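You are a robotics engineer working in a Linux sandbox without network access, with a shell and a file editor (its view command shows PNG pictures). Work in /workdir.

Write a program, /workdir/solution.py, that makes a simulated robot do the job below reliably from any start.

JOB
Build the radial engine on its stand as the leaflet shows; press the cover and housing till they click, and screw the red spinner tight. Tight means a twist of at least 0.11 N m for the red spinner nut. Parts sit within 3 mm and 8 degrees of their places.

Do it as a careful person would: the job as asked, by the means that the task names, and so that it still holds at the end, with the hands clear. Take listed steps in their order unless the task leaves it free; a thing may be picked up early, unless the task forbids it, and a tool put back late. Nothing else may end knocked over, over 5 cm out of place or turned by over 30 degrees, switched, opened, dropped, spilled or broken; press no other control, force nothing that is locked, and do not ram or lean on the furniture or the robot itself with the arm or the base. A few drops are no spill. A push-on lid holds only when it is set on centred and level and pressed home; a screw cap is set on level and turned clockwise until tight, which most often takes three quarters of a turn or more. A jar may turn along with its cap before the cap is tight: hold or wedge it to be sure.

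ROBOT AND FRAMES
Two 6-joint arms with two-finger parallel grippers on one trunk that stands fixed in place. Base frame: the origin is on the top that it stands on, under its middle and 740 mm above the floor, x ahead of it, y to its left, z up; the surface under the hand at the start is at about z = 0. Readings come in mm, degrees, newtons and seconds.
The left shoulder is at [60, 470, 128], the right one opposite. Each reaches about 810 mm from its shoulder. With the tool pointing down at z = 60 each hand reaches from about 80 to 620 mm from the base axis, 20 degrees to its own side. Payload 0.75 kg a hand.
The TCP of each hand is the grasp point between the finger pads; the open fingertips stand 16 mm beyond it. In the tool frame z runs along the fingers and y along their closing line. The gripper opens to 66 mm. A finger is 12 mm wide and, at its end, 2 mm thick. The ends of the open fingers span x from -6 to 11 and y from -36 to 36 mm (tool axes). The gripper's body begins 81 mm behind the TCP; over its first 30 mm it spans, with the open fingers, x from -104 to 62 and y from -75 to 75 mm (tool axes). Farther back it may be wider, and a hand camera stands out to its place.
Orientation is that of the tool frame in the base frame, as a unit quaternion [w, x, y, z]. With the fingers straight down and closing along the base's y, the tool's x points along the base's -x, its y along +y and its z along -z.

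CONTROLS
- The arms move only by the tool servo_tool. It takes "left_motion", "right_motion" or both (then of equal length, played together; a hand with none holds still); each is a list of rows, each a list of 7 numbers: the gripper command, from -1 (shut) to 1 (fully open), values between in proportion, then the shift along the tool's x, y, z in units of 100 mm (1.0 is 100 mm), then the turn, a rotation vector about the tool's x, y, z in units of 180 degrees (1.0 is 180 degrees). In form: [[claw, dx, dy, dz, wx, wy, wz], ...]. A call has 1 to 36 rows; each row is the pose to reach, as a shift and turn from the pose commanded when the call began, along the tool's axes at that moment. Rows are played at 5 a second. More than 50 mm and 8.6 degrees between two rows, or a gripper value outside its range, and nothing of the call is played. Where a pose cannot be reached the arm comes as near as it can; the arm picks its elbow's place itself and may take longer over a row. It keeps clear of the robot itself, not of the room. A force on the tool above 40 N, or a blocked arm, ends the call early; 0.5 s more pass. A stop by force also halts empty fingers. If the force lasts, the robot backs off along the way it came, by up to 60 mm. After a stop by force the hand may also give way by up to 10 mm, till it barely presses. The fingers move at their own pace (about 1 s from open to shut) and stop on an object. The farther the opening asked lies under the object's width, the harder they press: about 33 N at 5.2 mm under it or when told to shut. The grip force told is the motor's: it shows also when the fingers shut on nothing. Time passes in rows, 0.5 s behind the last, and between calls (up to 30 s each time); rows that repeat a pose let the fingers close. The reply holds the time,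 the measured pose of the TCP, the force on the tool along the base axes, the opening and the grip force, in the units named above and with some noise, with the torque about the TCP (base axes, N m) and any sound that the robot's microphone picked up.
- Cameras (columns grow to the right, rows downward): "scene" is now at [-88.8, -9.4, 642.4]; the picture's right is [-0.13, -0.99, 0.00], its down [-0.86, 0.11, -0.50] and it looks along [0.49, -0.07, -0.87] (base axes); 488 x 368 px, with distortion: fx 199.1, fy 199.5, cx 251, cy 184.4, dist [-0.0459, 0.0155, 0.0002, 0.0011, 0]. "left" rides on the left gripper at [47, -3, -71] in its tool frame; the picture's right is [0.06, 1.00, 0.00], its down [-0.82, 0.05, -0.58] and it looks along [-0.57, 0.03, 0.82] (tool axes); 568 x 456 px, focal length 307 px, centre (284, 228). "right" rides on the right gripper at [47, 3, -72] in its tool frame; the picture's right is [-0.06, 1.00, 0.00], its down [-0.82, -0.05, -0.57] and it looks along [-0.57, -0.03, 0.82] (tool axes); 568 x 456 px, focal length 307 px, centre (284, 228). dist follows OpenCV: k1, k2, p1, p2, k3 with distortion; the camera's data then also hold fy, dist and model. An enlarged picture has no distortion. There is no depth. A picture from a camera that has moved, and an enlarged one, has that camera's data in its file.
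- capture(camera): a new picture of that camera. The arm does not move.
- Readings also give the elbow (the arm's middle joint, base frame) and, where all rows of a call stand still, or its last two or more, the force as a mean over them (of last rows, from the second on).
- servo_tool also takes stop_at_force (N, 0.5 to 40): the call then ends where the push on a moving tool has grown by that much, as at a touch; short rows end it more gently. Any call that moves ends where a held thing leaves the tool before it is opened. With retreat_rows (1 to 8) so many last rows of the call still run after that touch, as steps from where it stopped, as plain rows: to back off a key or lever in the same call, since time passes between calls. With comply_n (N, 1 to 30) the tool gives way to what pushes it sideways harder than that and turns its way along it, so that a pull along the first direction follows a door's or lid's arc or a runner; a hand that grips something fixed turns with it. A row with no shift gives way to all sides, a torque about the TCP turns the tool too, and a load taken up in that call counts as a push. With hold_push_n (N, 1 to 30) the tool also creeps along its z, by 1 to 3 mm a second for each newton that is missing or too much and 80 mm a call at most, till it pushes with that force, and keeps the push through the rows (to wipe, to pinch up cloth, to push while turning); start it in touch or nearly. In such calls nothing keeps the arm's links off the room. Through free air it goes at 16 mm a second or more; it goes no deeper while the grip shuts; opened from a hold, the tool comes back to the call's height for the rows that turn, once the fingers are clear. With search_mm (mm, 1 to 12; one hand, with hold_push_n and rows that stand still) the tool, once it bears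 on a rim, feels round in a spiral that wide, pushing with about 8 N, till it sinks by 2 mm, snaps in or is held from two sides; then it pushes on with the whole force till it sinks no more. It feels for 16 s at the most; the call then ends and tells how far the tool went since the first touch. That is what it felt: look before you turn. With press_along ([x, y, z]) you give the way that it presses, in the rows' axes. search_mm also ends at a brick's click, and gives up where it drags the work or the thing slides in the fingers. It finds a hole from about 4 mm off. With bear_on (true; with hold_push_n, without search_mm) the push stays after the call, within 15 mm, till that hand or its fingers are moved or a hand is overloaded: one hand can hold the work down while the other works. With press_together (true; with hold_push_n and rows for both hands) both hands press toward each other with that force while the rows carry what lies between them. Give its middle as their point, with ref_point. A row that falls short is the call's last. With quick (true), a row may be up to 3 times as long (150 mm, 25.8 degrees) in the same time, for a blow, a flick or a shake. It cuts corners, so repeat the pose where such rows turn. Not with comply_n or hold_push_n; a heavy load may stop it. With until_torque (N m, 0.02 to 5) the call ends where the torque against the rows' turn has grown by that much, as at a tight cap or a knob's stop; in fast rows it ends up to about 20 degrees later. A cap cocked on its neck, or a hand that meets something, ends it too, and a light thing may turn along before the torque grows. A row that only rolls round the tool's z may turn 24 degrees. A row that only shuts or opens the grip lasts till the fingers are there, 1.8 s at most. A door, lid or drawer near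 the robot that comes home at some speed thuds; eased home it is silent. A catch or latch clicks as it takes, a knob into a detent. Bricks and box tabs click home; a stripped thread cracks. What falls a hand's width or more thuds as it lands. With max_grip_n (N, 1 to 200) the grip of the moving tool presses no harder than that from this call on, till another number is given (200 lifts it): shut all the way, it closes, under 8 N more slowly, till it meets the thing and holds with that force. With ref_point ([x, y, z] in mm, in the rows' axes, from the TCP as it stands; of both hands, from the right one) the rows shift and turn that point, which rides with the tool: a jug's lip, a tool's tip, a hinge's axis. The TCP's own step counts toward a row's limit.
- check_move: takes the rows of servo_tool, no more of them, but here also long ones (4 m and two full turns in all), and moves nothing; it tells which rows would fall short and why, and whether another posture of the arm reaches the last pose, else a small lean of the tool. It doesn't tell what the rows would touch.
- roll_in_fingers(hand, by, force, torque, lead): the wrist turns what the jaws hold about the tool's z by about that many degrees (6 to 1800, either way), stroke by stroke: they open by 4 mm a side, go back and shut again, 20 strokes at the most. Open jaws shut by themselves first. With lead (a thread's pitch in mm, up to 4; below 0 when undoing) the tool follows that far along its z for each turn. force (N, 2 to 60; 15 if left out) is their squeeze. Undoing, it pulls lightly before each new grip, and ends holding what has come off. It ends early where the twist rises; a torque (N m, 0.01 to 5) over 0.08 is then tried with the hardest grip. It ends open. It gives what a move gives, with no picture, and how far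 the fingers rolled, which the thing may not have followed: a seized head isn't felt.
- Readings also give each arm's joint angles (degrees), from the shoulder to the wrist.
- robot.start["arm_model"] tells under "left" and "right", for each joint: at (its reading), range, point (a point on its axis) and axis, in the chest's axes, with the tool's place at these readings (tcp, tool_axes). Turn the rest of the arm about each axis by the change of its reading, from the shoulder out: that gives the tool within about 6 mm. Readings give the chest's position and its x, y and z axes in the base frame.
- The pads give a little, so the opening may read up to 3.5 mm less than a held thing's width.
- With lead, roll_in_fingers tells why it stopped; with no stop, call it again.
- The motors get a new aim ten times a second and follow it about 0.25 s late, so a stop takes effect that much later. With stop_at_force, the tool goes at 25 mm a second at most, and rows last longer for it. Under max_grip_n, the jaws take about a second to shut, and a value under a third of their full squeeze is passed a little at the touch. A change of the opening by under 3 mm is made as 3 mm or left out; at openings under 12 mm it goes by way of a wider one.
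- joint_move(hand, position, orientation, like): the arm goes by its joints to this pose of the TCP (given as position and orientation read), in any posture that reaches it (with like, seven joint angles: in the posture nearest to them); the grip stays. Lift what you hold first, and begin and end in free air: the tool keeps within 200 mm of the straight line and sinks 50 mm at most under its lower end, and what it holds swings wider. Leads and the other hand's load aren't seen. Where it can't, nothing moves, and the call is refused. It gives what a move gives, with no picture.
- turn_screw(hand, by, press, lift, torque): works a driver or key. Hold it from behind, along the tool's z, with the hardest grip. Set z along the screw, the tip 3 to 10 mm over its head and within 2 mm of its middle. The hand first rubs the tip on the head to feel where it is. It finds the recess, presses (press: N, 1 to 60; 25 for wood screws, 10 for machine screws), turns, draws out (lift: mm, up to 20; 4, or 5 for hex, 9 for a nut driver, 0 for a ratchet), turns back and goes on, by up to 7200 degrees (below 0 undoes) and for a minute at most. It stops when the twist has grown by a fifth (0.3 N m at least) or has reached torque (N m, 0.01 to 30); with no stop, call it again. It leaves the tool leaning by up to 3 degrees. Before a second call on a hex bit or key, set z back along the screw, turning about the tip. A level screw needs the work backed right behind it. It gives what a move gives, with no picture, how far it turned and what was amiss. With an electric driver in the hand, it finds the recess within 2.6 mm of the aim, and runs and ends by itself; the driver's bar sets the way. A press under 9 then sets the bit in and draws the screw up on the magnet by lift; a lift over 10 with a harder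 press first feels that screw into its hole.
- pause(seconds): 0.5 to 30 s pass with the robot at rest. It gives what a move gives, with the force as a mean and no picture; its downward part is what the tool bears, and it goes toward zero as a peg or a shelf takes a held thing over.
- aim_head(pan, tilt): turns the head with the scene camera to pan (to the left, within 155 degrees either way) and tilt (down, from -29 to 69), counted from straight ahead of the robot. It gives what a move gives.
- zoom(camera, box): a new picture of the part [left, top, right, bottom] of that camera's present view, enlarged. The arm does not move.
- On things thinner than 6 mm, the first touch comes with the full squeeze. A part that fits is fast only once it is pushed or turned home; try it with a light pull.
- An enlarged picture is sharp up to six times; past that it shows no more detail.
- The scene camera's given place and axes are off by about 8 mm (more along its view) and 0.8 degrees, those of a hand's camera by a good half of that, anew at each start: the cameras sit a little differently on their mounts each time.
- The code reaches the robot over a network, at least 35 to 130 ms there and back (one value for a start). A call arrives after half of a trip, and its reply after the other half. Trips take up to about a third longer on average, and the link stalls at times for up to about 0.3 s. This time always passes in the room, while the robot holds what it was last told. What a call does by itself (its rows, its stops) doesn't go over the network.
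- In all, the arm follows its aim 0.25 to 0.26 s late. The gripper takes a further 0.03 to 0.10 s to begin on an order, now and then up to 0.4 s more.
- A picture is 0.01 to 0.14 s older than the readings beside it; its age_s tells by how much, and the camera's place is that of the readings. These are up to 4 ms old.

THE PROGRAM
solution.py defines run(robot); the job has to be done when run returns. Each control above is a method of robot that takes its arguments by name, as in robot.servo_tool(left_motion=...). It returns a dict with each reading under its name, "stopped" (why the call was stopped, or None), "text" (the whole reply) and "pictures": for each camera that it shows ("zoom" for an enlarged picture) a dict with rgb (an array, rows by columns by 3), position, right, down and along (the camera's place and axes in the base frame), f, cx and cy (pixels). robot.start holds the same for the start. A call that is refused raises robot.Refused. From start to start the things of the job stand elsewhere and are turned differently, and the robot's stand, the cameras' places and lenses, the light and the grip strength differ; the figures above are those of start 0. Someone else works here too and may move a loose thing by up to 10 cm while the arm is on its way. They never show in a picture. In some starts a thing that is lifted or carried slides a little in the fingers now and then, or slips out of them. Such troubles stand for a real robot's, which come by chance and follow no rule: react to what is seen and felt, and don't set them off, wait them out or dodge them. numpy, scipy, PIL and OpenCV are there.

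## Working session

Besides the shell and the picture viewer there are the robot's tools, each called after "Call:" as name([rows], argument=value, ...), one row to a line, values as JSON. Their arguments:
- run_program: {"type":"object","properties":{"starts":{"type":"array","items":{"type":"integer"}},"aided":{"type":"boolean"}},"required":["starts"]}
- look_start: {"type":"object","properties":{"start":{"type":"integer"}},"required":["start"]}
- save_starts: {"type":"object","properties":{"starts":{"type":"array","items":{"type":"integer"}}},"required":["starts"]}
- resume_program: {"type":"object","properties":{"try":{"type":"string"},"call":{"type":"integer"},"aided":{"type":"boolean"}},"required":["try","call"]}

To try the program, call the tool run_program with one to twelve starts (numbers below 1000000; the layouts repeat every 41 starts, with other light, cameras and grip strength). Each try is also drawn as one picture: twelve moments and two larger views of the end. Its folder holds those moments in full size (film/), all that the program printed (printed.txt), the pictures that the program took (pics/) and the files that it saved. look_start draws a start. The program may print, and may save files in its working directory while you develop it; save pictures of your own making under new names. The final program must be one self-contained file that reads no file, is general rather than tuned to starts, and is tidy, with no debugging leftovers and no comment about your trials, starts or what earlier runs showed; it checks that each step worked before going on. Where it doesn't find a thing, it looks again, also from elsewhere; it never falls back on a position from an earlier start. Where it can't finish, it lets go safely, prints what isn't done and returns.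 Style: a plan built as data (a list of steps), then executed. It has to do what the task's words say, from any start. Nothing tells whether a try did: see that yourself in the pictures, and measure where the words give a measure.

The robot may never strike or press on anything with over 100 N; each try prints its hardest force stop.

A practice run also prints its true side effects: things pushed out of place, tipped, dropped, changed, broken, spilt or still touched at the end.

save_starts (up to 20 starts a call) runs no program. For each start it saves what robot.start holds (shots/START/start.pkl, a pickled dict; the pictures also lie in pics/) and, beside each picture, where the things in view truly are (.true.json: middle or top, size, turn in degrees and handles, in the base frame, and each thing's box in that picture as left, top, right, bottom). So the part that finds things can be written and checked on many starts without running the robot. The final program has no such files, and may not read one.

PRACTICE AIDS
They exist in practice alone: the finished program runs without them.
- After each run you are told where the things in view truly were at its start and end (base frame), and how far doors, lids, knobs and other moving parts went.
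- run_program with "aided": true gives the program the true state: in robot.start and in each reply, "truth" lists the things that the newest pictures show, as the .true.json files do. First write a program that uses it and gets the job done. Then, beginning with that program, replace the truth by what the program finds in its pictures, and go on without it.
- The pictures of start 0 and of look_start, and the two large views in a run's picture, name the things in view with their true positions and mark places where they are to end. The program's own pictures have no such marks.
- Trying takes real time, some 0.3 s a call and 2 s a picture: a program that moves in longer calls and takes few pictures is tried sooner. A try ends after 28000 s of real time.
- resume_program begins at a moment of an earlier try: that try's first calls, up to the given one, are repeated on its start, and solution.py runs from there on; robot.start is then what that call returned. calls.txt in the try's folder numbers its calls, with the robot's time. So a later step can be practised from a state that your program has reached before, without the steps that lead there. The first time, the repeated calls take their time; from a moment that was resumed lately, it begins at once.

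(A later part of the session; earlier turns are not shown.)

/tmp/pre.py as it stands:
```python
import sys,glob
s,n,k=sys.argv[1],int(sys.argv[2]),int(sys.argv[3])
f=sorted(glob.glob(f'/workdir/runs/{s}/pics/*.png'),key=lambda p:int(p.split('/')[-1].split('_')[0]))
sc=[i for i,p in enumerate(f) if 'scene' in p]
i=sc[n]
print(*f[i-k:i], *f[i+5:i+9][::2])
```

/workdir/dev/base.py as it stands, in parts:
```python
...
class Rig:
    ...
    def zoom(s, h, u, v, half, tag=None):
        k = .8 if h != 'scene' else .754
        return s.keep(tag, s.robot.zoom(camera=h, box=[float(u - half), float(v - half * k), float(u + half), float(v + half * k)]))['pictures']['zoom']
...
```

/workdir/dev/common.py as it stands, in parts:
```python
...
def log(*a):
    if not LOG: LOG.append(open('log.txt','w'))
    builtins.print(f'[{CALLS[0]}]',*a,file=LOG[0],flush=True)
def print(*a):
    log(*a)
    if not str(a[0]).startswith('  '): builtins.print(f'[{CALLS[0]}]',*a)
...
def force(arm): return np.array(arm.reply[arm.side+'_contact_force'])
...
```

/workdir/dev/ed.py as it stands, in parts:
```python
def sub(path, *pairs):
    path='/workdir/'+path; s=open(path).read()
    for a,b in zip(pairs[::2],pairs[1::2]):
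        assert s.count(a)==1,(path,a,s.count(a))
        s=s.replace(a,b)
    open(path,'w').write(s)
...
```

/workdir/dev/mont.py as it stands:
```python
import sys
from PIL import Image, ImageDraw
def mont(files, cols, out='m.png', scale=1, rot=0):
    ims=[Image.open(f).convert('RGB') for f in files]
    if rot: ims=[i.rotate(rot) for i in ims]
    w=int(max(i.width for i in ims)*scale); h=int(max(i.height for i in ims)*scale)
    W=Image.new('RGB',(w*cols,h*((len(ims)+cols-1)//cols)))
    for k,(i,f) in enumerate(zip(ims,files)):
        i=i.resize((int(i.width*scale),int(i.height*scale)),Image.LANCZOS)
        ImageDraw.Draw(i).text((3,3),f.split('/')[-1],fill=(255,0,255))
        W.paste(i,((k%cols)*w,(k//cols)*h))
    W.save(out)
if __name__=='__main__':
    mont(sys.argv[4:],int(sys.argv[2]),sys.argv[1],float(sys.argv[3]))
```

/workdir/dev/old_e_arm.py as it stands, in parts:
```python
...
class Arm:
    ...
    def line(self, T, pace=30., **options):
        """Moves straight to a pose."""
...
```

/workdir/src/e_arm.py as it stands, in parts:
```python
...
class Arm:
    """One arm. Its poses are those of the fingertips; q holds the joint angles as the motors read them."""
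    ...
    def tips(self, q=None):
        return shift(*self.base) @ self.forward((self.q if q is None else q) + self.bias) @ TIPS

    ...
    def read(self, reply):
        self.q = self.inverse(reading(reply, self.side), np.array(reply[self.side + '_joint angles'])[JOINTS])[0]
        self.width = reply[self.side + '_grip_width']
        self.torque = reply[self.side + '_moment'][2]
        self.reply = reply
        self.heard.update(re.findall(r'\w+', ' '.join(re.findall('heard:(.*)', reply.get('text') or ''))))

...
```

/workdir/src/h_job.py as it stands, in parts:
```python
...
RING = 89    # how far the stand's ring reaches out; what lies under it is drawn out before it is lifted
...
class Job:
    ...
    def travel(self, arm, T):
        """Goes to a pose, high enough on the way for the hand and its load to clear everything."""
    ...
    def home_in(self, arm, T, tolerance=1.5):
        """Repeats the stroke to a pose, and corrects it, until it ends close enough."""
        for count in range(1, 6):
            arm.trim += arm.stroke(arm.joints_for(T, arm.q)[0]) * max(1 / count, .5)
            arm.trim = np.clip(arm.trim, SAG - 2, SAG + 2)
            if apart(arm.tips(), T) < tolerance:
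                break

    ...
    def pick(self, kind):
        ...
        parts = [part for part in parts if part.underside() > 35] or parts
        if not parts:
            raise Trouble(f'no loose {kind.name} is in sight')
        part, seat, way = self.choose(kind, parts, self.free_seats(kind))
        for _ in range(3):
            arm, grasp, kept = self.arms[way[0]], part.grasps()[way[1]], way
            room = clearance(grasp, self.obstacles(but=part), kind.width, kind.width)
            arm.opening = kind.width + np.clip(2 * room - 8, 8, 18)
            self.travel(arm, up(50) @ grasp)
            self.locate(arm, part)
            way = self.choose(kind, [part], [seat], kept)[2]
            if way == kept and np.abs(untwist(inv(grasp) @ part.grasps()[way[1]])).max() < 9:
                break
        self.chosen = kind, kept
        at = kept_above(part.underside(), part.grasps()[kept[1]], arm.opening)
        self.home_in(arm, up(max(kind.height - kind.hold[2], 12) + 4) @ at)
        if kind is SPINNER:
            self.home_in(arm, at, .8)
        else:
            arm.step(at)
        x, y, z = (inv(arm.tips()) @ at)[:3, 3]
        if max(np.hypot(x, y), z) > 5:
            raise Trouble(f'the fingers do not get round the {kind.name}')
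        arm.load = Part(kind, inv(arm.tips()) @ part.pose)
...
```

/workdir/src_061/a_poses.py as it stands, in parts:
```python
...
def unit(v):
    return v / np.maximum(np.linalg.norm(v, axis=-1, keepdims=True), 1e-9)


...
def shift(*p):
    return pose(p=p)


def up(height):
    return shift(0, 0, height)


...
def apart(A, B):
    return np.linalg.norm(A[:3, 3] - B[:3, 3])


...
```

View /workdir/m.png

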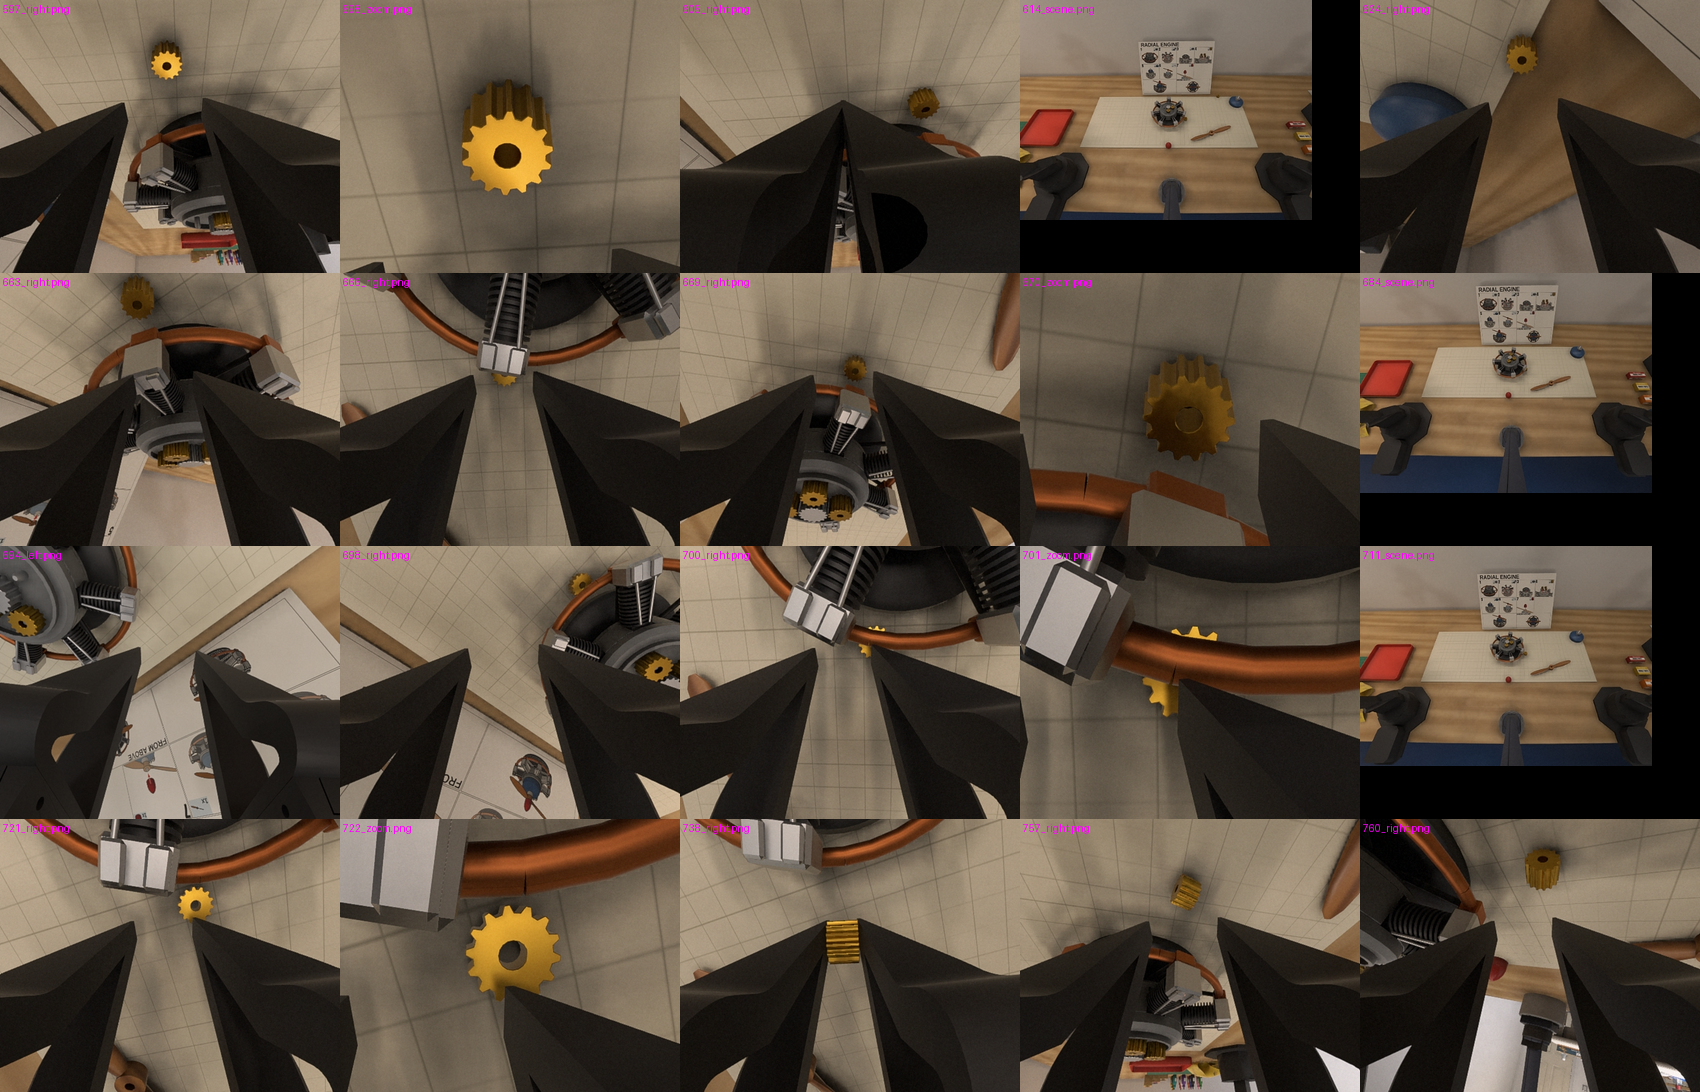

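```bash
cd /workdir && rm -f m.png && python3 dev/mont.py m.png 6 0.5 $(python3 /tmp/pre.py 070_start1052 2 4) $(python3 /tmp/pre.py 070_start1052 3 4) $(python3 /tmp/pre.py 070_start1058 2 4); sed -n 495,520p runs/070_start1058/calls.txt | awk '{printf "%s | ", $0} NR%5==0{print ""}'
```

```text
495 664.0 s joint_move | 496 666.2 s servo_tool | 497 667.1 s joint_move | 498 667.9 s joint_move | 499 668.0 s capture | 
500 668.1 s zoom | 501 678.5 s servo_tool | 502 678.5 s capture | 503 678.6 s zoom | 504 679.9 s joint_move | 
505 680.7 s joint_move | 506 681.5 s joint_move | 507 682.4 s joint_move | 508 683.3 s joint_move | 509 684.9 s servo_tool | 
510 685.7 s joint_move | 511 686.4 s joint_move | 512 687.2 s joint_move | 513 689.0 s servo_tool | 514 689.9 s joint_move | 
515 690.7 s joint_move | 516 691.5 s joint_move | 517 695.5 s servo_tool | 518 696.6 s aim_head | 519 696.7 s capture | 
520 696.8 s zoom | 
```

View /workdir/m.png

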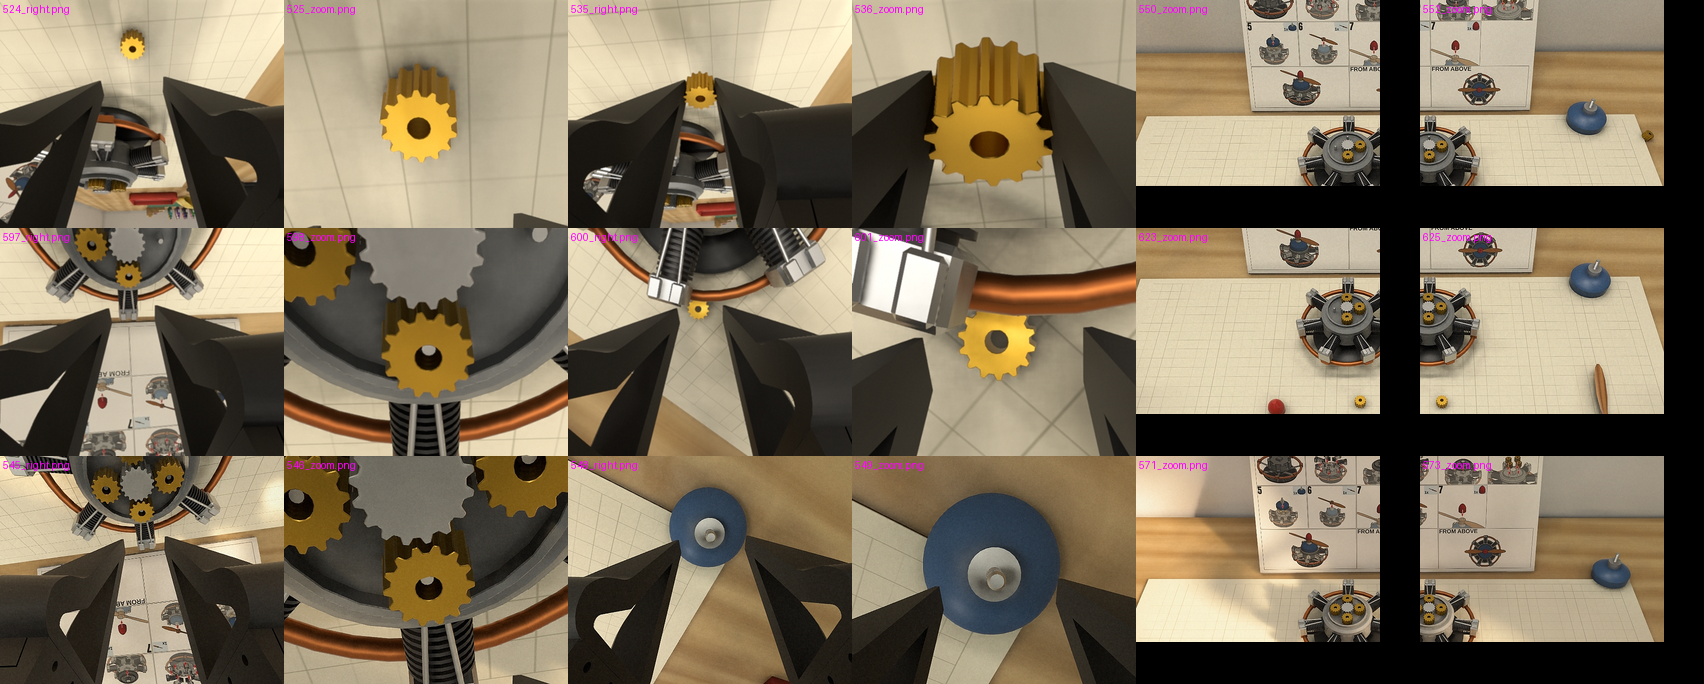

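```bash
cd /workdir && cat > solution.py <<'EOF'
import pickle
def run(robot):
    print(robot.start['text'])
    print(robot.start.get('truth'))
    r = robot.capture(camera='right')
    r = robot.aim_head(pan=0, tilt=52)
    r = robot.capture(camera='scene')
    print(r.get('truth'))
    robot.zoom(camera='scene', box=[190, 100, 350, 220])
EOF
```

```text
(no output)
```

Call:
resume_program(try="070_start1052", call=560, aided=true)

```text
start 1052: the program ran to its end; ended at 739 s after 4 calls; force stops 1, the hardest at 46 N; side effects: radial stand is still touched; picture: runs/071_start1052/film.png
truly, at the start (base frame, mm): finned cylinder middle [364.0, 451.0, 17.0], turned -109.0 degrees; finned cylinder middle [373.0, 373.0, 18.0], turned 176.0 degrees; finned cylinder middle [435.0, 179.0, 18.0], turned -121.0 degrees; finned cylinder middle [516.0, 442.0, 17.0], turned 118.0 degrees; finned cylinder middle [506.0, 324.0, 17.0], turned 174.0 degrees; finned cylinder middle [323.0, 216.0, 18.0], turned 124.0 degrees; finned cylinder middle [206.0, 299.0, 18.0], turned 37.0 degrees; planet gear middle [318.0, -131.0, 12.0], turned -49.0 degrees; planet gear middle [353.0, -381.0, 12.0], turned 54.0 degrees; planet gear middle [315.0, -384.0, 12.0], turned -69.0 degrees; wooden propeller middle [184.0, -276.0, 12.0], turned 177.0 degrees; crankcase cover middle [450.0, -175.0, 18.0], turned 152.0 degrees; blue gear housing middle [502.0, -306.0, 37.0], turned -42.0 degrees; red spinner nut middle [218.0, 135.0, 21.0], turned 171.0 degrees; engine stand middle [372.0, 15.0, 40.0], turned -90.0 degrees; cream work board middle [355.0, 15.0, 3.0], turned -90.0 degrees
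truly, at the end (base frame, mm): finned cylinder middle [410.0, -33.0, 58.0], turned -51.0 degrees; finned cylinder middle [358.0, 76.0, 58.0], turned 102.0 degrees; finned cylinder middle [411.0, 64.0, 58.0], turned 51.0 degrees; finned cylinder middle [434.0, 15.0, 58.0], turned -1.0 degrees; finned cylinder middle [316.0, 43.0, 58.0], turned 154.0 degrees; finned cylinder middle [316.0, -10.0, 58.0], turned -155.0 degrees; finned cylinder middle [358.0, -44.0, 58.0], turned -103.0 degrees; planet gear middle [294.0, -39.0, 12.0], turned 129.0 degrees; planet gear middle [350.0, 16.0, 85.0], turned -15.0 degrees; planet gear middle [393.0, 16.0, 85.0], turned -103.0 degrees; planet gear middle [372.0, -6.0, 85.0], turned -58.0 degrees; wooden propeller middle [184.0, -276.0, 12.0], turned 177.0 degrees; crankcase cover middle [371.0, 16.0, 80.0], turned -88.0 degrees; blue gear housing middle [502.0, -306.0, 37.0], turned -42.0 degrees; red spinner nut middle [218.0, 135.0, 21.0], turned 171.0 degrees; cream work board middle [355.0, 15.0, 3.0], turned -90.0 degrees
ntre': [355.0, 15.0, 3.0], 'size': [860.0, 330.0, 5.0], 'yaw': -90.0, 'tilt': 0, 'foot_top_z': [0.0, 5.0]}, {'name': 'engine stand', 'centre': [374.0, 16.0, 40.0], 'size': [177.0, 173.0, 69.0], 'yaw': -90.0, 'tilt': 0, 'foot_top_z': [5.0, 74.0]}]
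[{'name': 'finned cylinder', 'centre': [410.0, -33.0, 58.0], 'size': [56.0, 22.0, 25.0], 'yaw': -51.0, 'tilt': 0, 'foot_top_z': [45.0, 70.0]}, {'name': 'finned cylinder', 'centre': [358.0, 76.0, 58.0], 'size': [56.0, 22.0, 25.0], 'yaw': 102.0, 'tilt': 0, 'foot_top_z': [45.0, 70.0]}, {'name': 'finned cylinder', 'centre': [411.0, 64.0, 58.0], 'size': [56.0, 22.0, 25.0], 'yaw': 51.0, 'tilt': 0, 'foot_top_z': [45.0, 70.0]}, {'name': 'finned cylinder', 'centre': [434.0, 15.0, 58.0], 'size': [56.0, 22.0, 25.0], 'yaw': -1.0, 'tilt': 0, 'foot_top_z': [45.0, 70.0]}, {'name': 'finned cylinder', 'centre': [316.0, 43.0, 58.0], 'size': [56.0, 22.0, 25.0], 'yaw': 154.0, 'tilt': 0, 'foot_top_z': [45.0, 70.0]}, {'name': 'finned cylinder', 'centre': [316.0, -10.0, 58.0], 'size': [56.0, 22.0, 25.0], 'yaw': -155.0, 'tilt': 0, 'foot_top_z': [45.0, 70.0]}, {'name': 'finned cylinder', 'centre': [358.0, -44.0, 58.0], 'size': [56.0, 22.0, 25.0], 'yaw': -103.0, 'tilt': 0, 'foot_top_z': [45.0, 70.0]}, {'name': 'planet gear', 'centre': [294.0, -39.0, 12.0], 'size': [19.0, 18.0, 13.0], 'yaw': 129.0, 'tilt': 180, 'foot_top_z': [5.0, 18.0]}, {'name': 'planet gear', 'centre': [350.0, 16.0, 85.0], 'size': [19.0, 18.0, 13.0], 'yaw': -15.0, 'tilt': 0, 'foot_top_z': [78.0, 91.0]}, {'name': 'planet gear', 'centre': [393.0, 16.0, 85.0], 'size': [19.0, 18.0, 13.0], 'yaw': -103.0, 'tilt': 0, 'foot_top_z': [78.0, 91.0]}, {'name': 'planet gear', 'centre': [372.0, -6.0, 85.0], 'size': [19.0, 18.0, 13.0], 'yaw': -58.0, 'tilt': 0, 'foot_top_z': [78.0, 91.0]}, {'name': 'wooden propeller', 'centre': [184.0, -276.0, 12.0], 'size': [228.0, 26.0, 14.0], 'yaw': 177.0, 'tilt': 5, 'foot_top_z': [-6.0, 29.0]}, {'name': 'crankcase cover', 'centre': [371.0, 16.0, 80.0], 'size': [90.0, 90.0, 25.0], 'yaw': -88.0, 'tilt': 0, 'foot_top_z':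 [67.0, 92.0]}, {'name': 'blue gear housing', 'centre': [502.0, -306.0, 37.0], 'size': [79.0, 79.0, 63.0], 'yaw': -42.0, 'tilt': 0, 'foot_top_z': [5.0, 68.0]}, {'name': 'red spinner nut', 'centre': [218.0, 135.0, 21.0], 'size': [28.0, 28.0, 31.0], 'yaw': 171.0, 'tilt': 0, 'foot_top_z': [5.0, 36.0]}, {'name': 'cream work board', 'centre': [355.0, 15.0, 3.0], 'size': [860.0, 330.0, 5.0], 'yaw': -90.0, 'tilt': 0, 'foot_top_z': [0.0, 5.0]}]
```

```bash
cd /workdir && cp final_070.py solution.py && head -30 runs/071_start1052/printed.txt | cut -c1-400; ls runs/071_start1052/pics | tail -8; sed -n 262,315p src/h_job.py
```

```text
t: 737.0
left_position: [264.5, 603.4, 274.5]
left_orientation: [0.014, -0.242, 0.97, 0.004]
left_contact_force: [0.4, -0.4, -0.1]
left_moment: [0.02, 0.05, -0.03]
left_grip_width: 30.3
left_grip_force: 0.1
left_joint angles: [-33.1, -22.2, 0.0, 103.4, 0.1, 97.1, -5.1]
left_elbow: [11.0, 438.0, 428.0]
right_position: [285.2, -35.8, 52.9]
right_orientation: [-0.045, 0.894, 0.408, 0.181]
right_contact_force: [-0.7, -0.3, 3.9]
right_moment: [0.03, -0.2, -0.05]
right_grip_width: 27.3
right_grip_force: 0.8
right_joint angles: [66.7, 20.9, 0.0, 98.7, -15.1, 42.2, -152.9]
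right_elbow: [125.2, -321.0, 387.0]
chest position: [-0.1, 0.2, 127.9]
chest axes: [[1.0, 0.0, 0.0001], [0.0, 1.0, 0.0], [-0.0001, 0.0, 1.0]]
head pan, tilt: [-0.1, 52.1]
stops so far: 1, the hardest at 46 N
stopped (right hand): the force on the tool passed its limit at 46 N (the readings are from after the stop); the commanded pose is now the measured one
[{'name': 'finned cylinder', 'centre': [410.0, -33.0, 58.0], 'size': [56.0, 22.0, 25.0], 'yaw': -51.0, 'tilt': 0, 'foot_top_z': [45.0, 70.0]}, {'name': 'finned cylinder', 'centre': [358.0, 76.0, 58.0], 'size': [56.0, 22.0, 25.0], 'yaw': 102.0, 'tilt': 0, 'foot_top_z': [45.0, 70.0]}, {'name': 'finned cylinder', 'centre': [411.0, 64.0, 58.0], 'size': [56.0, 22.0, 25.0], 'yaw': 51.0, 'tilt': 0, 'foot
[{'name': 'finned cylinder', 'centre': [410.0, -33.0, 58.0], 'size': [56.0, 22.0, 25.0], 'yaw': -51.0, 'tilt': 0, 'foot_top_z': [45.0, 70.0]}, {'name': 'finned cylinder', 'centre': [358.0, 76.0, 58.0], 'size': [56.0, 22.0, 25.0], 'yaw': 102.0, 'tilt': 0, 'foot_top_z': [45.0, 70.0]}, {'name': 'finned cylinder', 'centre': [411.0, 64.0, 58.0], 'size': [56.0, 22.0, 25.0], 'yaw': 51.0, 'tilt': 0, 'foot
612_right.json
612_right.png
614_scene.json
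614_scene.png
615_zoom.json
615_zoom.png
        wobble = np.linalg.norm((at @ inv(TIPS) - self.stand)[:, :2, 3], axis=1) * (kind is SPINNER)
        return (arm.strain(at) + arm.strain(up(kind.depth + 18) @ at) / 2
                + shortfall(room, 2.5) + 4 * shortfall(room, 0) + slant_cost(at, max(*kind.tilts, 1.3))
                + np.minimum(outside / 80, 1.3) ** 4 + (wobble / .6) ** 2)

    def costs(self, kind, parts, seats):
        """The costs of picking (by part, arm and grasp) and of fitting (by place, arm and grasp)."""
        picks = [[self.pick_costs(arm, kind, part.grasps(), self.obstacles(but=part), part.underside())
                  for arm in self.arms] for part in parts]
        places = [[self.seat_costs(arm, kind, self.stand @ seat @ kind.grasps).reshape(kind.ways, -1).min(0)
                   for arm in self.arms] for seat in seats]
        return np.array(picks), np.tile(places, kind.ways)

    def choose(self, kind, parts, seats, kept=None):
        """The part to take next, its place, and the arm and grasp for it."""
        picks, places = self.costs(kind, parts, seats)
        costs = picks[:, None] + np.minimum(places, AWKWARD + np.minimum(places, 50) / 25)
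        costs += 50 * np.abs(kind.grasps[:, 2, 1])    # against a sideways lean
        for a, g in [way for other, way in self.shunned if other is kind]:
            costs[..., a, :] += 1
            costs[..., a, g] += 5
        if kept:
            costs[..., kept[0], kept[1]] -= 2
        best = costs.min((2, 3))
        i, j = min(zip(*linear_sum_assignment(np.minimum(best, 30))), key=lambda pair: best[pair])
        way = np.unravel_index(costs[i, j].argmin(), costs[i, j].shape)
        if picks[i][way] > 100:
            raise Trouble(f'no hand gets at the {kind.name}')
        return parts[i], seats[j], way

    def parking_place(self, arm):
        """A free place on the board where this arm can put its load down, and from where it is easy to fit."""
        kind, obstacles, found = arm.load.kind, self.obstacles(), []
        spins = np.array([turn('z', a) for a in range(0, 360, 20)])
        for y, x in product((90, -90, 140, -140, 190, -190, 0, 240, -240, 300, -300), (-130, -70, -10, 50)):
            poses = levelled(self.stand, BOARD) @ shift(x, y, 0) @ spins
            costs = self.pick_costs(arm, kind, poses @ inv(arm.load.pose), obstacles)
            for k in np.argsort(costs)[:2 if kind.ways < 4 else 1]:
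                gap = cKDTree(obstacles[:, :2]).query(apply(poses[k], kind.points)[:, :2])[0].min()
                if gap > 12 and costs[k] < 50:
                    picks, places = self.costs(kind, [Part(kind, poses[k])], self.free_seats(kind))
                    found.append((costs[k] + 2 * (picks + places).min() + 100 / gap, poses[k]))
            if found and min(found, key=first)[0] < AWKWARD:
                break
        if not found:
            raise Trouble(f'there is no place to put the {kind.name} down')
        return min(found, key=first)[1]

    # ------------------------------------------------------------ handling

    def pick(self, kind):
        """Lifts a loose part, first of all one that is stuck on the engine; gives the arm, and the place for it."""
        parts = [part for part in self.loose if part.kind is kind]
        parts = [part for part in parts if part.underside() > 35] or parts
```

View /workdir/runs/071_start1052/film.png

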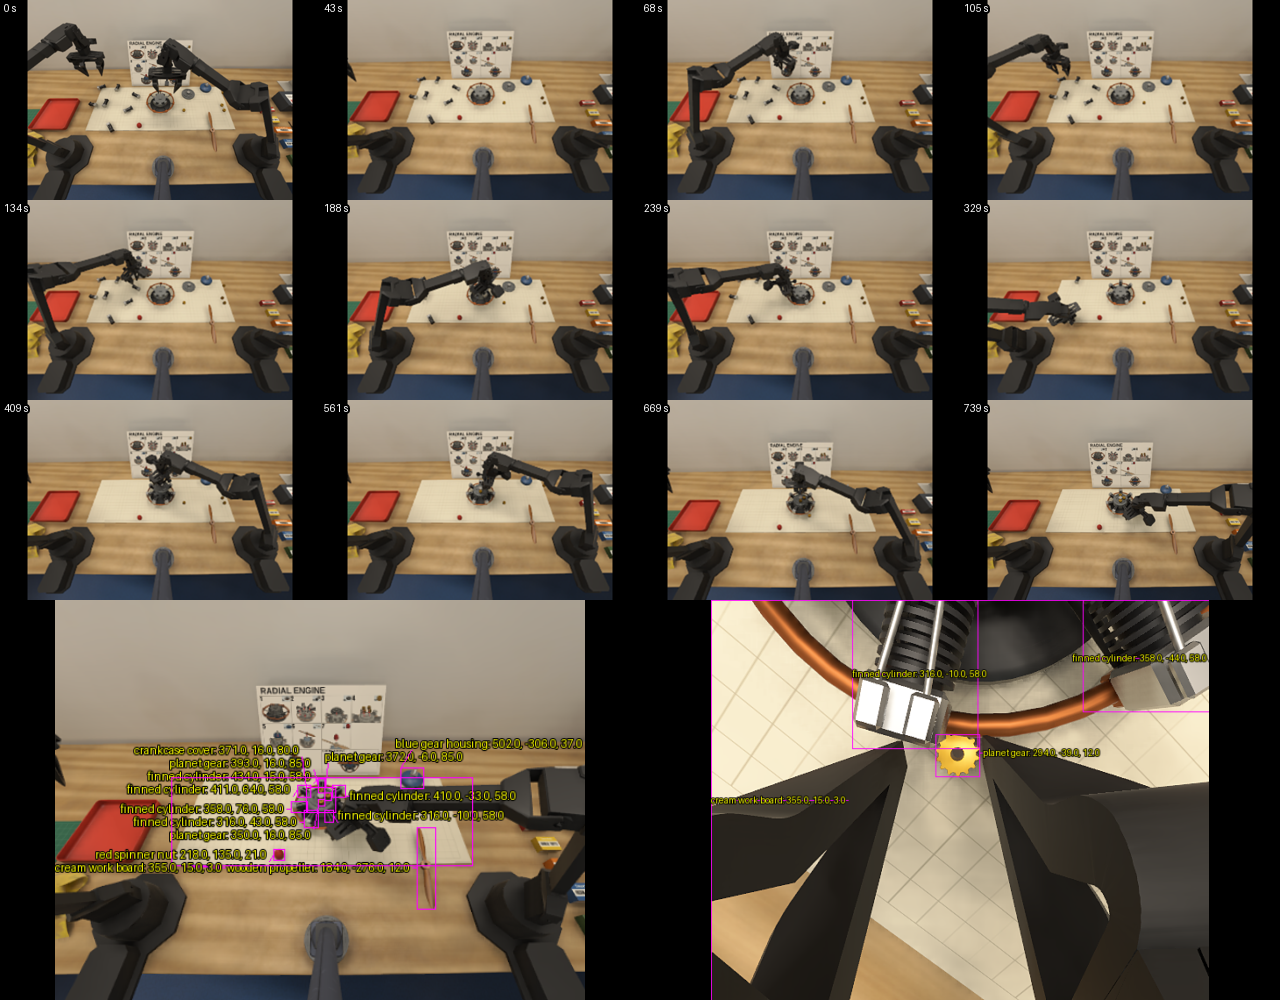

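```bash
cd /workdir && cat mk.sh; cat dev/common.py; ls -t dev | head -40 | tr '\n' ' '; echo; ls runs | tail -30 | tr '\n' ' '; grep -n "def stand_model" -A22 src/c_models.py
```

```text
#!/bin/bash
cd /workdir; cat src/[a-y]_*.py dev/common.py "$@" > solution.py
import pickle,time,os,sys,functools,json,builtins,traceback
np.set_printoptions(precision=2,suppress=True,linewidth=200)
CALLS=[0]; LAST={}; CLOCK=[0.]; QUIET=['detect','verify','find_parts']; LOG=[]
def log(*a):
    if not LOG: LOG.append(open('log.txt','w'))
    builtins.print(f'[{CALLS[0]}]',*a,file=LOG[0],flush=True)
def print(*a):
    log(*a)
    if not str(a[0]).startswith('  '): builtins.print(f'[{CALLS[0]}]',*a)
def draw(pic,shape,T,cover=None,scale=1,col=(0,255,0),im=None,gamma=.7):
    if im is None:
        im=cv2.resize(pic.rgb,None,fx=scale,fy=scale,interpolation=cv2.INTER_CUBIC); im=(255*(im/255.)**gamma).astype(np.uint8)
    if shape is None: return im
    P,D=pic.outline(shape,T,cover,gap=5/scale)
    for u in pic.project(apply(T,P))*scale: cv2.circle(im,(int(u[0]*8-4),int(u[1]*8-4)),4,col,-1,cv2.LINE_AA,3)
    return im
def _name(shape):
    for k in KINDS:
        if shape is k.shape: return k.name
    return 'stand'
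_match=match
def match(pictures,shape,T,spread,give,cover=None,*a,**k):
    share,T1=_match(pictures,shape,T,spread,give,cover,*a,**k)
    who=sys._getframe(1).f_code.co_name
    if who=='sight': who=sys._getframe(2).f_code.co_name
    if who not in QUIET and pictures[0].size[0]<1000:
        log(f'      {who} {_name(shape)} {share:.2f}')
        if LAST.get('pic') is not pictures[0]: LAST.update(pic=pictures[0],ims=[draw(p,None,None) for p in pictures],n=0)
        for p,im in zip(pictures,LAST['ims']): draw(p,shape,T1,cover,1,((0,255,0),(255,0,255),(0,255,255))[LAST['n']%3],im)
        LAST['n']+=1; cv2.imwrite(f'd{CALLS[0]:04d}.jpg',np.hstack([cv2.resize(i,tuple(pictures[0].size)) for i in LAST['ims']])[:,:,::-1],[1,80])
    return share,T1
class Spy:
    def __init__(s,robot): s.r=robot; s.start=robot.start; s.Refused=robot.Refused; s.truth=robot.start.get('truth')
    def __getattr__(s,n):
        def call(**k):
            CALLS[0]+=1
            try: rep=getattr(s.r,n)(**k)
            except s.Refused as e:
                log('REFUSED',n,e); raise
            CLOCK[0]=rep.get('t',CLOCK[0])
            if rep.get('truth') and n=='capture': s.truth=rep['truth']
            odd=[l for l in rep['text'].split('\n') if l and not l.startswith(('left_','right_','chest','head','t:','left joints','right joints'))] if n not in('capture','zoom') else []
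            if odd: log(f'   {n} SAYS',odd)
            return rep
        return call
def trace(cls,name,fmt=None):
    f=getattr(cls,name)
    @functools.wraps(f)
    def g(self,*a,**k):
        r=f(self,*a,**k); fmt(self,a,r); return r
    setattr(cls,name,g)
    for i,st in enumerate(PLAN):
        if st[1] is f: PLAN[i]=(st[0],g,*st[2:])
def _tl(k): return k.tilts+(-62,62)*bool(k.topples)+('spare-','spare+')*bool(k.spare)
def force(arm): return np.array(arm.reply[arm.side+'_contact_force'])
trace(Arm,'grip',lambda arm,a,r: log('   grip',a,arm.width))
trace(Arm,'push',lambda arm,a,r: log('   push',a,arm.tips()[:3,3],force(arm)))
trace(Arm,'roll',lambda arm,a,r: log('   roll',a,r,arm.q[5].round(1),arm.torque,arm.tips()[2,3].round(1)))
trace(Arm,'sink',lambda arm,a,r: log('   sink',np.round(a,1),force(arm),'load z',arm.carried()[2,3].round(1) if arm.load else ''))
trace(Job,'home_in',lambda j,a,r: log('   home_in',untwist(inv(a[1])@a[0].tips()),force(a[0])))
trace(Job,'choose',lambda j,a,r: log('  CHOOSE',a[0].name,untwist(r[0].pose),'seat',round(float(heading(r[1]))),j.arms[r[2][0]].side,'grasp',a[0].headings[r[2][1]//len(_tl(a[0]))],_tl(a[0])[r[2][1]%len(_tl(a[0]))]))
trace(Job,'see_load',lambda j,a,r: log('   held',untwist(inv(a[0].load.pose)@DOWN),a[0].width))
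def _rel(j,arm,seat):
    k=arm.load.kind; return untwist(inv(j.stand@seat@shift(*k.key))@arm.carried()@shift(*k.key))
trace(Job,'see_both',lambda j,a,r: log('   both: stand',untwist(j.stand),'rel',_rel(j,a[0],j.aimed_at.pose)))
trace(Job,'line_up',lambda j,a,r: log('   lined up',_rel(j,a[0],inv(j.stand)@a[1]@a[0].load.pose)))
trace(Job,'see_seat',lambda j,a,r: log('   seat',None if r is None else untwist(inv(a[2])@r)))
trace(Job,'see_propeller',lambda j,a,r: log('   propeller',r))
trace(Job,'put_down',lambda j,a,r: print('put down',j.loose[-1].kind.name,untwist(j.loose[-1].pose)))
def _arm(j,s): return j.arms[s=='right']
trace(Job,'calibrate',lambda j,a,r: log('   calibrated',a,_arm(j,a[0]).bias,_arm(j,a[0]).base,untwist(_arm(j,a[0]).mount@inv(_arm(j,a[0]).rough_mount))))
_panorama=panorama
def panorama(robot,*a):
    p=_panorama(robot,*a); cv2.imwrite(f'pan{CALLS[0]:04d}.png',p.rgb[:,:,::-1])
    json.dump(dict(f=p.f,cx=p.centre[0],cy=p.centre[1],position=p.camera[:3,3].tolist(),right=p.camera[:3,0].tolist(),down=p.camera[:3,1].tolist(),along=p.camera[:3,2].tolist(),truth=robot.truth),open(f'pan{CALLS[0]:04d}.json','w'))
    return p
NAMES={'finned cylinder':CYLINDER,'planet gear':GEAR,'crankcase cover':COVER,'blue gear housing':HOUSING,'wooden propeller':PROPELLER,'red spinner nut':SPINNER}
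def true_parts(truth):
    out=[]
    for t in truth:
        if t['name'] in NAMES:
            k=NAMES[t['name']]; out.append(Part(k,shift(*t['centre'])@turn('z',t['yaw'])@up(-t['size'][2]/2)))
    return out
def _found(j,a,r):
    T=true_parts(j.robot.truth or []); off=np.r_[j.stand[:2,3]-[370.3,15.1]]
    log('   found',{k.name:j.missing(k) for k in KINDS if j.missing(k)} or 'all','stand',untwist(j.stand))
    if j.fitted or len(j.loose)<15:
        for p in j.loose: log('      ',p.kind.name,untwist(p.pose).round(0))
        for t in j.robot.truth or []:
            if t['name'] in NAMES and (t['centre'][2]<40 or t['tilt']>5): log('       true',t['name'],t['centre'],t['size'],t['yaw'],'tilt',t['tilt'])
trace(Job,'collect',_found)
def _flat(p): return p and (p.kind.name,p.pose)
def _part(x): return x and Part({k.name:k for k in KINDS}[x[0]],x[1])
def save(job,step):
    st={k:v for k,v in job.__dict__.items() if k not in('robot','arms','busy','loose','fitted','engine','engine_points','doubted','aimed_at','tilts','chosen','shunned')}
    arms=[{**{k:v for k,v in a.__dict__.items() if k not in('robot','reply')},'load':_flat(a.load)} for a in job.arms]
    pickle.dump((st,arms,[a.side for a in job.busy],[_flat(p) for p in job.loose],[_flat(p) for p in job.fitted],CALLS[0],step),open(f's_{CALLS[0]}.pkl','wb'))
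def load(robot,path):
    st,arms,busy,loose,fitted,CALLS[0],step=pickle.load(open(path,'rb')); job=Job.__new__(Job); job.__dict__.update(st); job.robot=robot; job.arms=[]
    for d in arms:
        a=Arm.__new__(Arm); a.__dict__.update(d); a.robot=robot; a.reply=robot.start; a.load=_part(a.load); job.arms.append(a)
    job.busy=[_arm(job,s) for s in busy]; job.loose=[_part(x) for x in loose]; job.fitted=[_part(x) for x in fitted]
    job.doubted=[]; job.shunned=[]; job.aimed_at=job.chosen=None; job.tilts=cycle((56,52,60)); job.remodel(); return job,step
_succeeds=succeeds; T0=time.time(); RESUME=None; STOP=None
class Halt(Exception): pass
def succeeds(job,action,*a):
    name=next((st[0] for st in PLAN if st[1] is action and tuple(st[2:])==a),action.__name__)
    if name==STOP: raise Halt
    save(job,name); log('STEP',name,'t',CLOCK[0],'real',round(time.time()-T0))
    r=_succeeds(job,action,*a)
    if not r: print('failed:',name)
    return r
_run=run; _Job=Job
def run(robot):
    robot=Spy(robot)
    if RESUME:
        job,step=load(robot,RESUME); names=[st[0] for st in PLAN]
        if step in names: del PLAN[:names.index(step)]
        _Job.__init__=lambda s,r: s.__dict__.update(job.__dict__)
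    try: _run(robot)
    except Halt: pass
    except Exception: log(traceback.format_exc()); raise
    print('end t',CLOCK[0],'real',round(time.time()-T0))
gap5.py common.py gap4.py gap3.py x_gap.py x_near.py gap2.py gears.py x_empty.py x_r2.py x_r1.py sq_all.py gap.py sq35.py turret.py turret_fit.py p33.py x_base.py ik_test.py reach2.py stop0.py reach.py pops.py unused.py turns.py src_v1 x_hunt.py b3s.py b3.py b2s.py b2.py b1.py bench.py x_fall.py slides.py locs3.py locs2.py locs.pkl locs.py seats.pkl 
064_start1042 064_start1043 064_start1044 064_start1045 064_start1046 064_start1047 064_start1060 065_start1042 066_start1042 067_start1042 068_start1042 069_start1042 069_start140 069_start181 069_start58 069_start59 069_start99 070_start1048 070_start1049 070_start1050 070_start1051 070_start1052 070_start1053 070_start1054 070_start1055 070_start1056 070_start1057 070_start1058 070_start1059 071_start1052 6:def stand_model():
7-    slot = [(33.77, 11.2), (38.27, 11.2), (38.27, 7.95), (44.65, 7.95)]
8-    sector = [(x, -y) for x, y in slot[::-1]] + slot + [(41.2, 19.84)]
9-    case = prism(repeated(sector, 7), 45, 66.6) + lathe([(45.6, 40.9), (45.6, 45)], 48)
10-    ring = lathe([(82.9 + 3.3 * np.cos(a), 38.2 + 3.3 * np.sin(a)) for a in np.arange(13) * np.pi / 6], 56, False)
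11-    spokes = (box(77, 89, -7.9, 7.9, 36, 44) + rod((20, 0, 23), (77, 0, 36.4), 2.33)).around(7)
12-    return case + boss_model() + ring + spokes + lathe([(65, 5), (65, 13.9)], 48)
13-
14-
15-def cylinder_model(finned=True):
16-    """Its flange is toward -x, its head toward +x."""
17-    barrel = lathe([(r, x) for r in [7.5 if finned else 10.9] for x in (-15.7, 13.9)], 16).blind()
18-    if finned:
19-        barrel += sum(lathe([(10.9, x), (10.9, x + 1.39)], 24) for x in -15.62 + 2.89 * np.arange(10))
20-    ends = box(-28, -23.95, -11, 11, 1.4, 21.65) + box(-23.95, -15.6, -7.54, 7.54, 3.1, 19)
21-    ends += chamfered(13.9, 28, -11, 11, 0, 22.1, 1.63)
22-    valves = sum(chamfered(15.9, 27, 6 * s - 3.43, 6 * s + 3.43, 21.1, 25.1, 1)
23-                 + rod((-14.9, 2.93 * s, 22.8), (15.9, 5.92 * s, 22.8), .87) for s in (1, -1))
24-    return barrel.at(up(11.07) @ turn('y', 90)) + ends + valves
25-
26-
27-def cover_model():
28-    """Its pins stand on its x and y axes, square with the socket underneath."""
```

```bash
cd /workdir && cat dev/x_near.py; echo ------; cat dev/x_fall.py | head -60; ls dev/x_*; for r in runs/*; do n=$(ls $r/s_*.pkl 2>/dev/null | wc -l); [ $n -gt 15 ] && echo -n "$(basename $r):$n "; done | fold -w 220 | tail -5
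```

```text
_choose=Job.choose
def choose(self,kind,parts,seats,kept=None):
    parts=[min(parts,key=lambda p:np.hypot(p.pose[0,3]-60,abs(p.pose[1,3])-470))]
    return _choose(self,kind,parts,seats,kept)
Job.choose=choose
_glide=Arm.glide
def glide(self,q):
    try: return _glide(self,q)
    except self.robot.Refused:
        shoulder = (inv(self.forward(q) @ shift(-15, 0, -126)) @ np.r_[self.points[1], 1])[..., :3]
        print('refused',q,'trim',self.trim,'now',self.q,'gap',np.linalg.norm(np.abs(shoulder) - [0, 19, 0], axis=-1) - 162,'tips',untwist(self.forward(q+self.trim)@TIPS@DOWN)); raise
Arm.glide=glide
STOP='fit cylinder 2'
------
def _truth(job,kind,tag):
    job.robot.aim_head(pan=0,tilt=56); job.robot.capture(camera='scene')
    T=[t for t in job.robot.truth if NAMES.get(t['name']) is kind]
    for t in T: print(tag,t['name'],t['centre'],'tilt',t['tilt'],'yaw',t['yaw'])
    return T
def topple(job,kind,n):
    for k in range(3):
        arm,seat=job.pick(kind)
        place=job.parking_place(arm); at=place@inv(arm.load.pose)
        job.travel(arm,up(70)@at)
        T=arm.tips(); s=untwist(inv(T@DOWN)@arm.carried())[4]
        opts=[up(75-T[2,3])@shift(*T[:3,3])@turn('z',heading(T@DOWN)+h)@turn('y',a)@DOWN for a in (-50,50) for h in range(0,360,30)]
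        best=min(opts,key=lambda O: arm.strain(O)-lean(O@arm.load.pose)/5)
        job.travel(arm,best); print('drop',kind.name,lean(arm.carried()),arm.carried()[:3,3])
        job.let_go(arm); job.robot.pause(seconds=3); job.park()
        T=_truth(job,kind,'dropped')
        job.recover()
        if sum(50<t['tilt']<130 for t in T)>=n: return
def stand_up(job,kind):
    for k in range(4):
        job.park()
        T=[t for t in _truth(job,kind,'now') if 50<t['tilt']<130]
        if not T: return
        c=np.array(T[0]['centre']); parts=sorted([p for p in job.loose if p.kind is kind],key=lambda p: np.linalg.norm(p.middle()-c))
        if not parts or np.linalg.norm(parts[0].middle()-c)>35: print('NOT FOUND',kind.name); return
        _choose=job.choose; job.choose=lambda kind,ps,*a: _choose(kind,[parts[0]],*a)
        try: arm,seat=job.pick(kind)
        finally: del job.choose
        seats=np.array([o@sp for o in job.free_seats(kind) for sp in kind.turns])
        print('seat cost',job.seat_costs(arm,kind,job.stand@seats@inv(arm.load.pose)).min())
        job.put_down(arm)
PLAN[4:]=[('topple spinner',topple,SPINNER,1),('up spinner',stand_up,SPINNER),('topple spinner2',topple,SPINNER,1),('up spinner2',stand_up,SPINNER)]
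dev/x_base.py
dev/x_empty.py
dev/x_fall.py
dev/x_gap.py
dev/x_hunt.py
dev/x_lift.py
dev/x_near.py
dev/x_r1.py
dev/x_r2.py
dev/x_ramp.py
dev/x_res.py
dev/x_yaw.py
99:26 048_start300:26 048_start302:23 048_start303:23 048_start305:30 048_start306:23 048_start328:26 048_start336:31 049_start291:23 049_start297:23 049_start299:26 049_start305:27 049_start329:23 049_start330:26 049_st
art331:23 049_start332:23 049_start335:26 049_start339:33 049_start344:26 049_start346:23 052_start102:26 052_start20:26 052_start61:30 052_start62:23 052_start63:23 052_start64:23 052_start65:23 052_start66:26 052_start
67:23 052_start69:23 052_start70:23 052_start72:26 055_start298:30 055_start33:27 055_start339:33 055_start35:26 055_start74:23 055_start76:27 056_start298:23 056_start339:23 056_start35:23 056_start445:23 056_start446:2
3 056_start447:23 056_start448:23 056_start449:44 056_start450:23 056_start451:26 056_start452:23 056_start453:30 060_start454:23 060_start455:30 060_start456:23 060_start457:23 060_start458:31 060_start459:26 060_start4
60:23 060_start461:26 060_start462:23 060_start463:26 060_start464:23 060_start465:26 067_start1042:22 
```

```bash
cd /workdir && cp -r src dev/src_070 && python3 - <<'EOF'
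exec(open('/workdir/dev/ed.py').read())
sub('src/h_job.py',
'''    def pick(self, kind):
''','''    def approach(self, T, height):
        """A pose above a grasp; beside the stand's ring it also lies farther out, across the fingers' closing line."""
        out, across = (T - self.stand)[:2, 3], unit(T[1::-1, 1] * [1, -1])
        lack = max(RING + 32 - np.linalg.norm(out), 0) * (T[2, 3] < 35)
        return shift(*across * (across @ unit(out)) * lack, height) @ T

    def pick(self, kind):
''',
'self.travel(arm, up(50) @ grasp)','self.travel(arm, self.approach(grasp, 50))',
'self.home_in(arm, up(max(kind.height - kind.hold[2], 12) + 4) @ at)','self.home_in(arm, self.approach(at, max(kind.height - kind.hold[2], 12) + 4))')
EOF
cat >> dev/common.py <<'EOF'
_stroke=Arm.stroke
def stroke(arm,q):
    r=_stroke(arm,q)
    if sys._getframe(1).f_code.co_name=='home_in': log('     STROKE',round(arm.tips()[2,3]-arm.tips(q)[2,3],1),round(apart(arm.tips(),arm.tips(q)),1),force(arm))
    return r
Arm.stroke=stroke
EOF
grep -h "STEP fit gear 1" runs/060_start45[4-9]/log.txt; grep -n "def unit" -A3 src/a_poses.py
```

```text
[401] STEP fit gear 1 t 430.1 real 528
[391] STEP fit gear 1 t 415.1 real 519
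[420] STEP fit gear 1 t 428.6 real 550
[382] STEP fit gear 1 t 399.7 real 535
[400] STEP fit gear 1 t 427.7 real 542
[391] STEP fit gear 1 t 418.2 real 519
26:def unit(v):
27-    return v / np.maximum(np.linalg.norm(v, axis=-1, keepdims=True), 1e-9)
28-
29-
```

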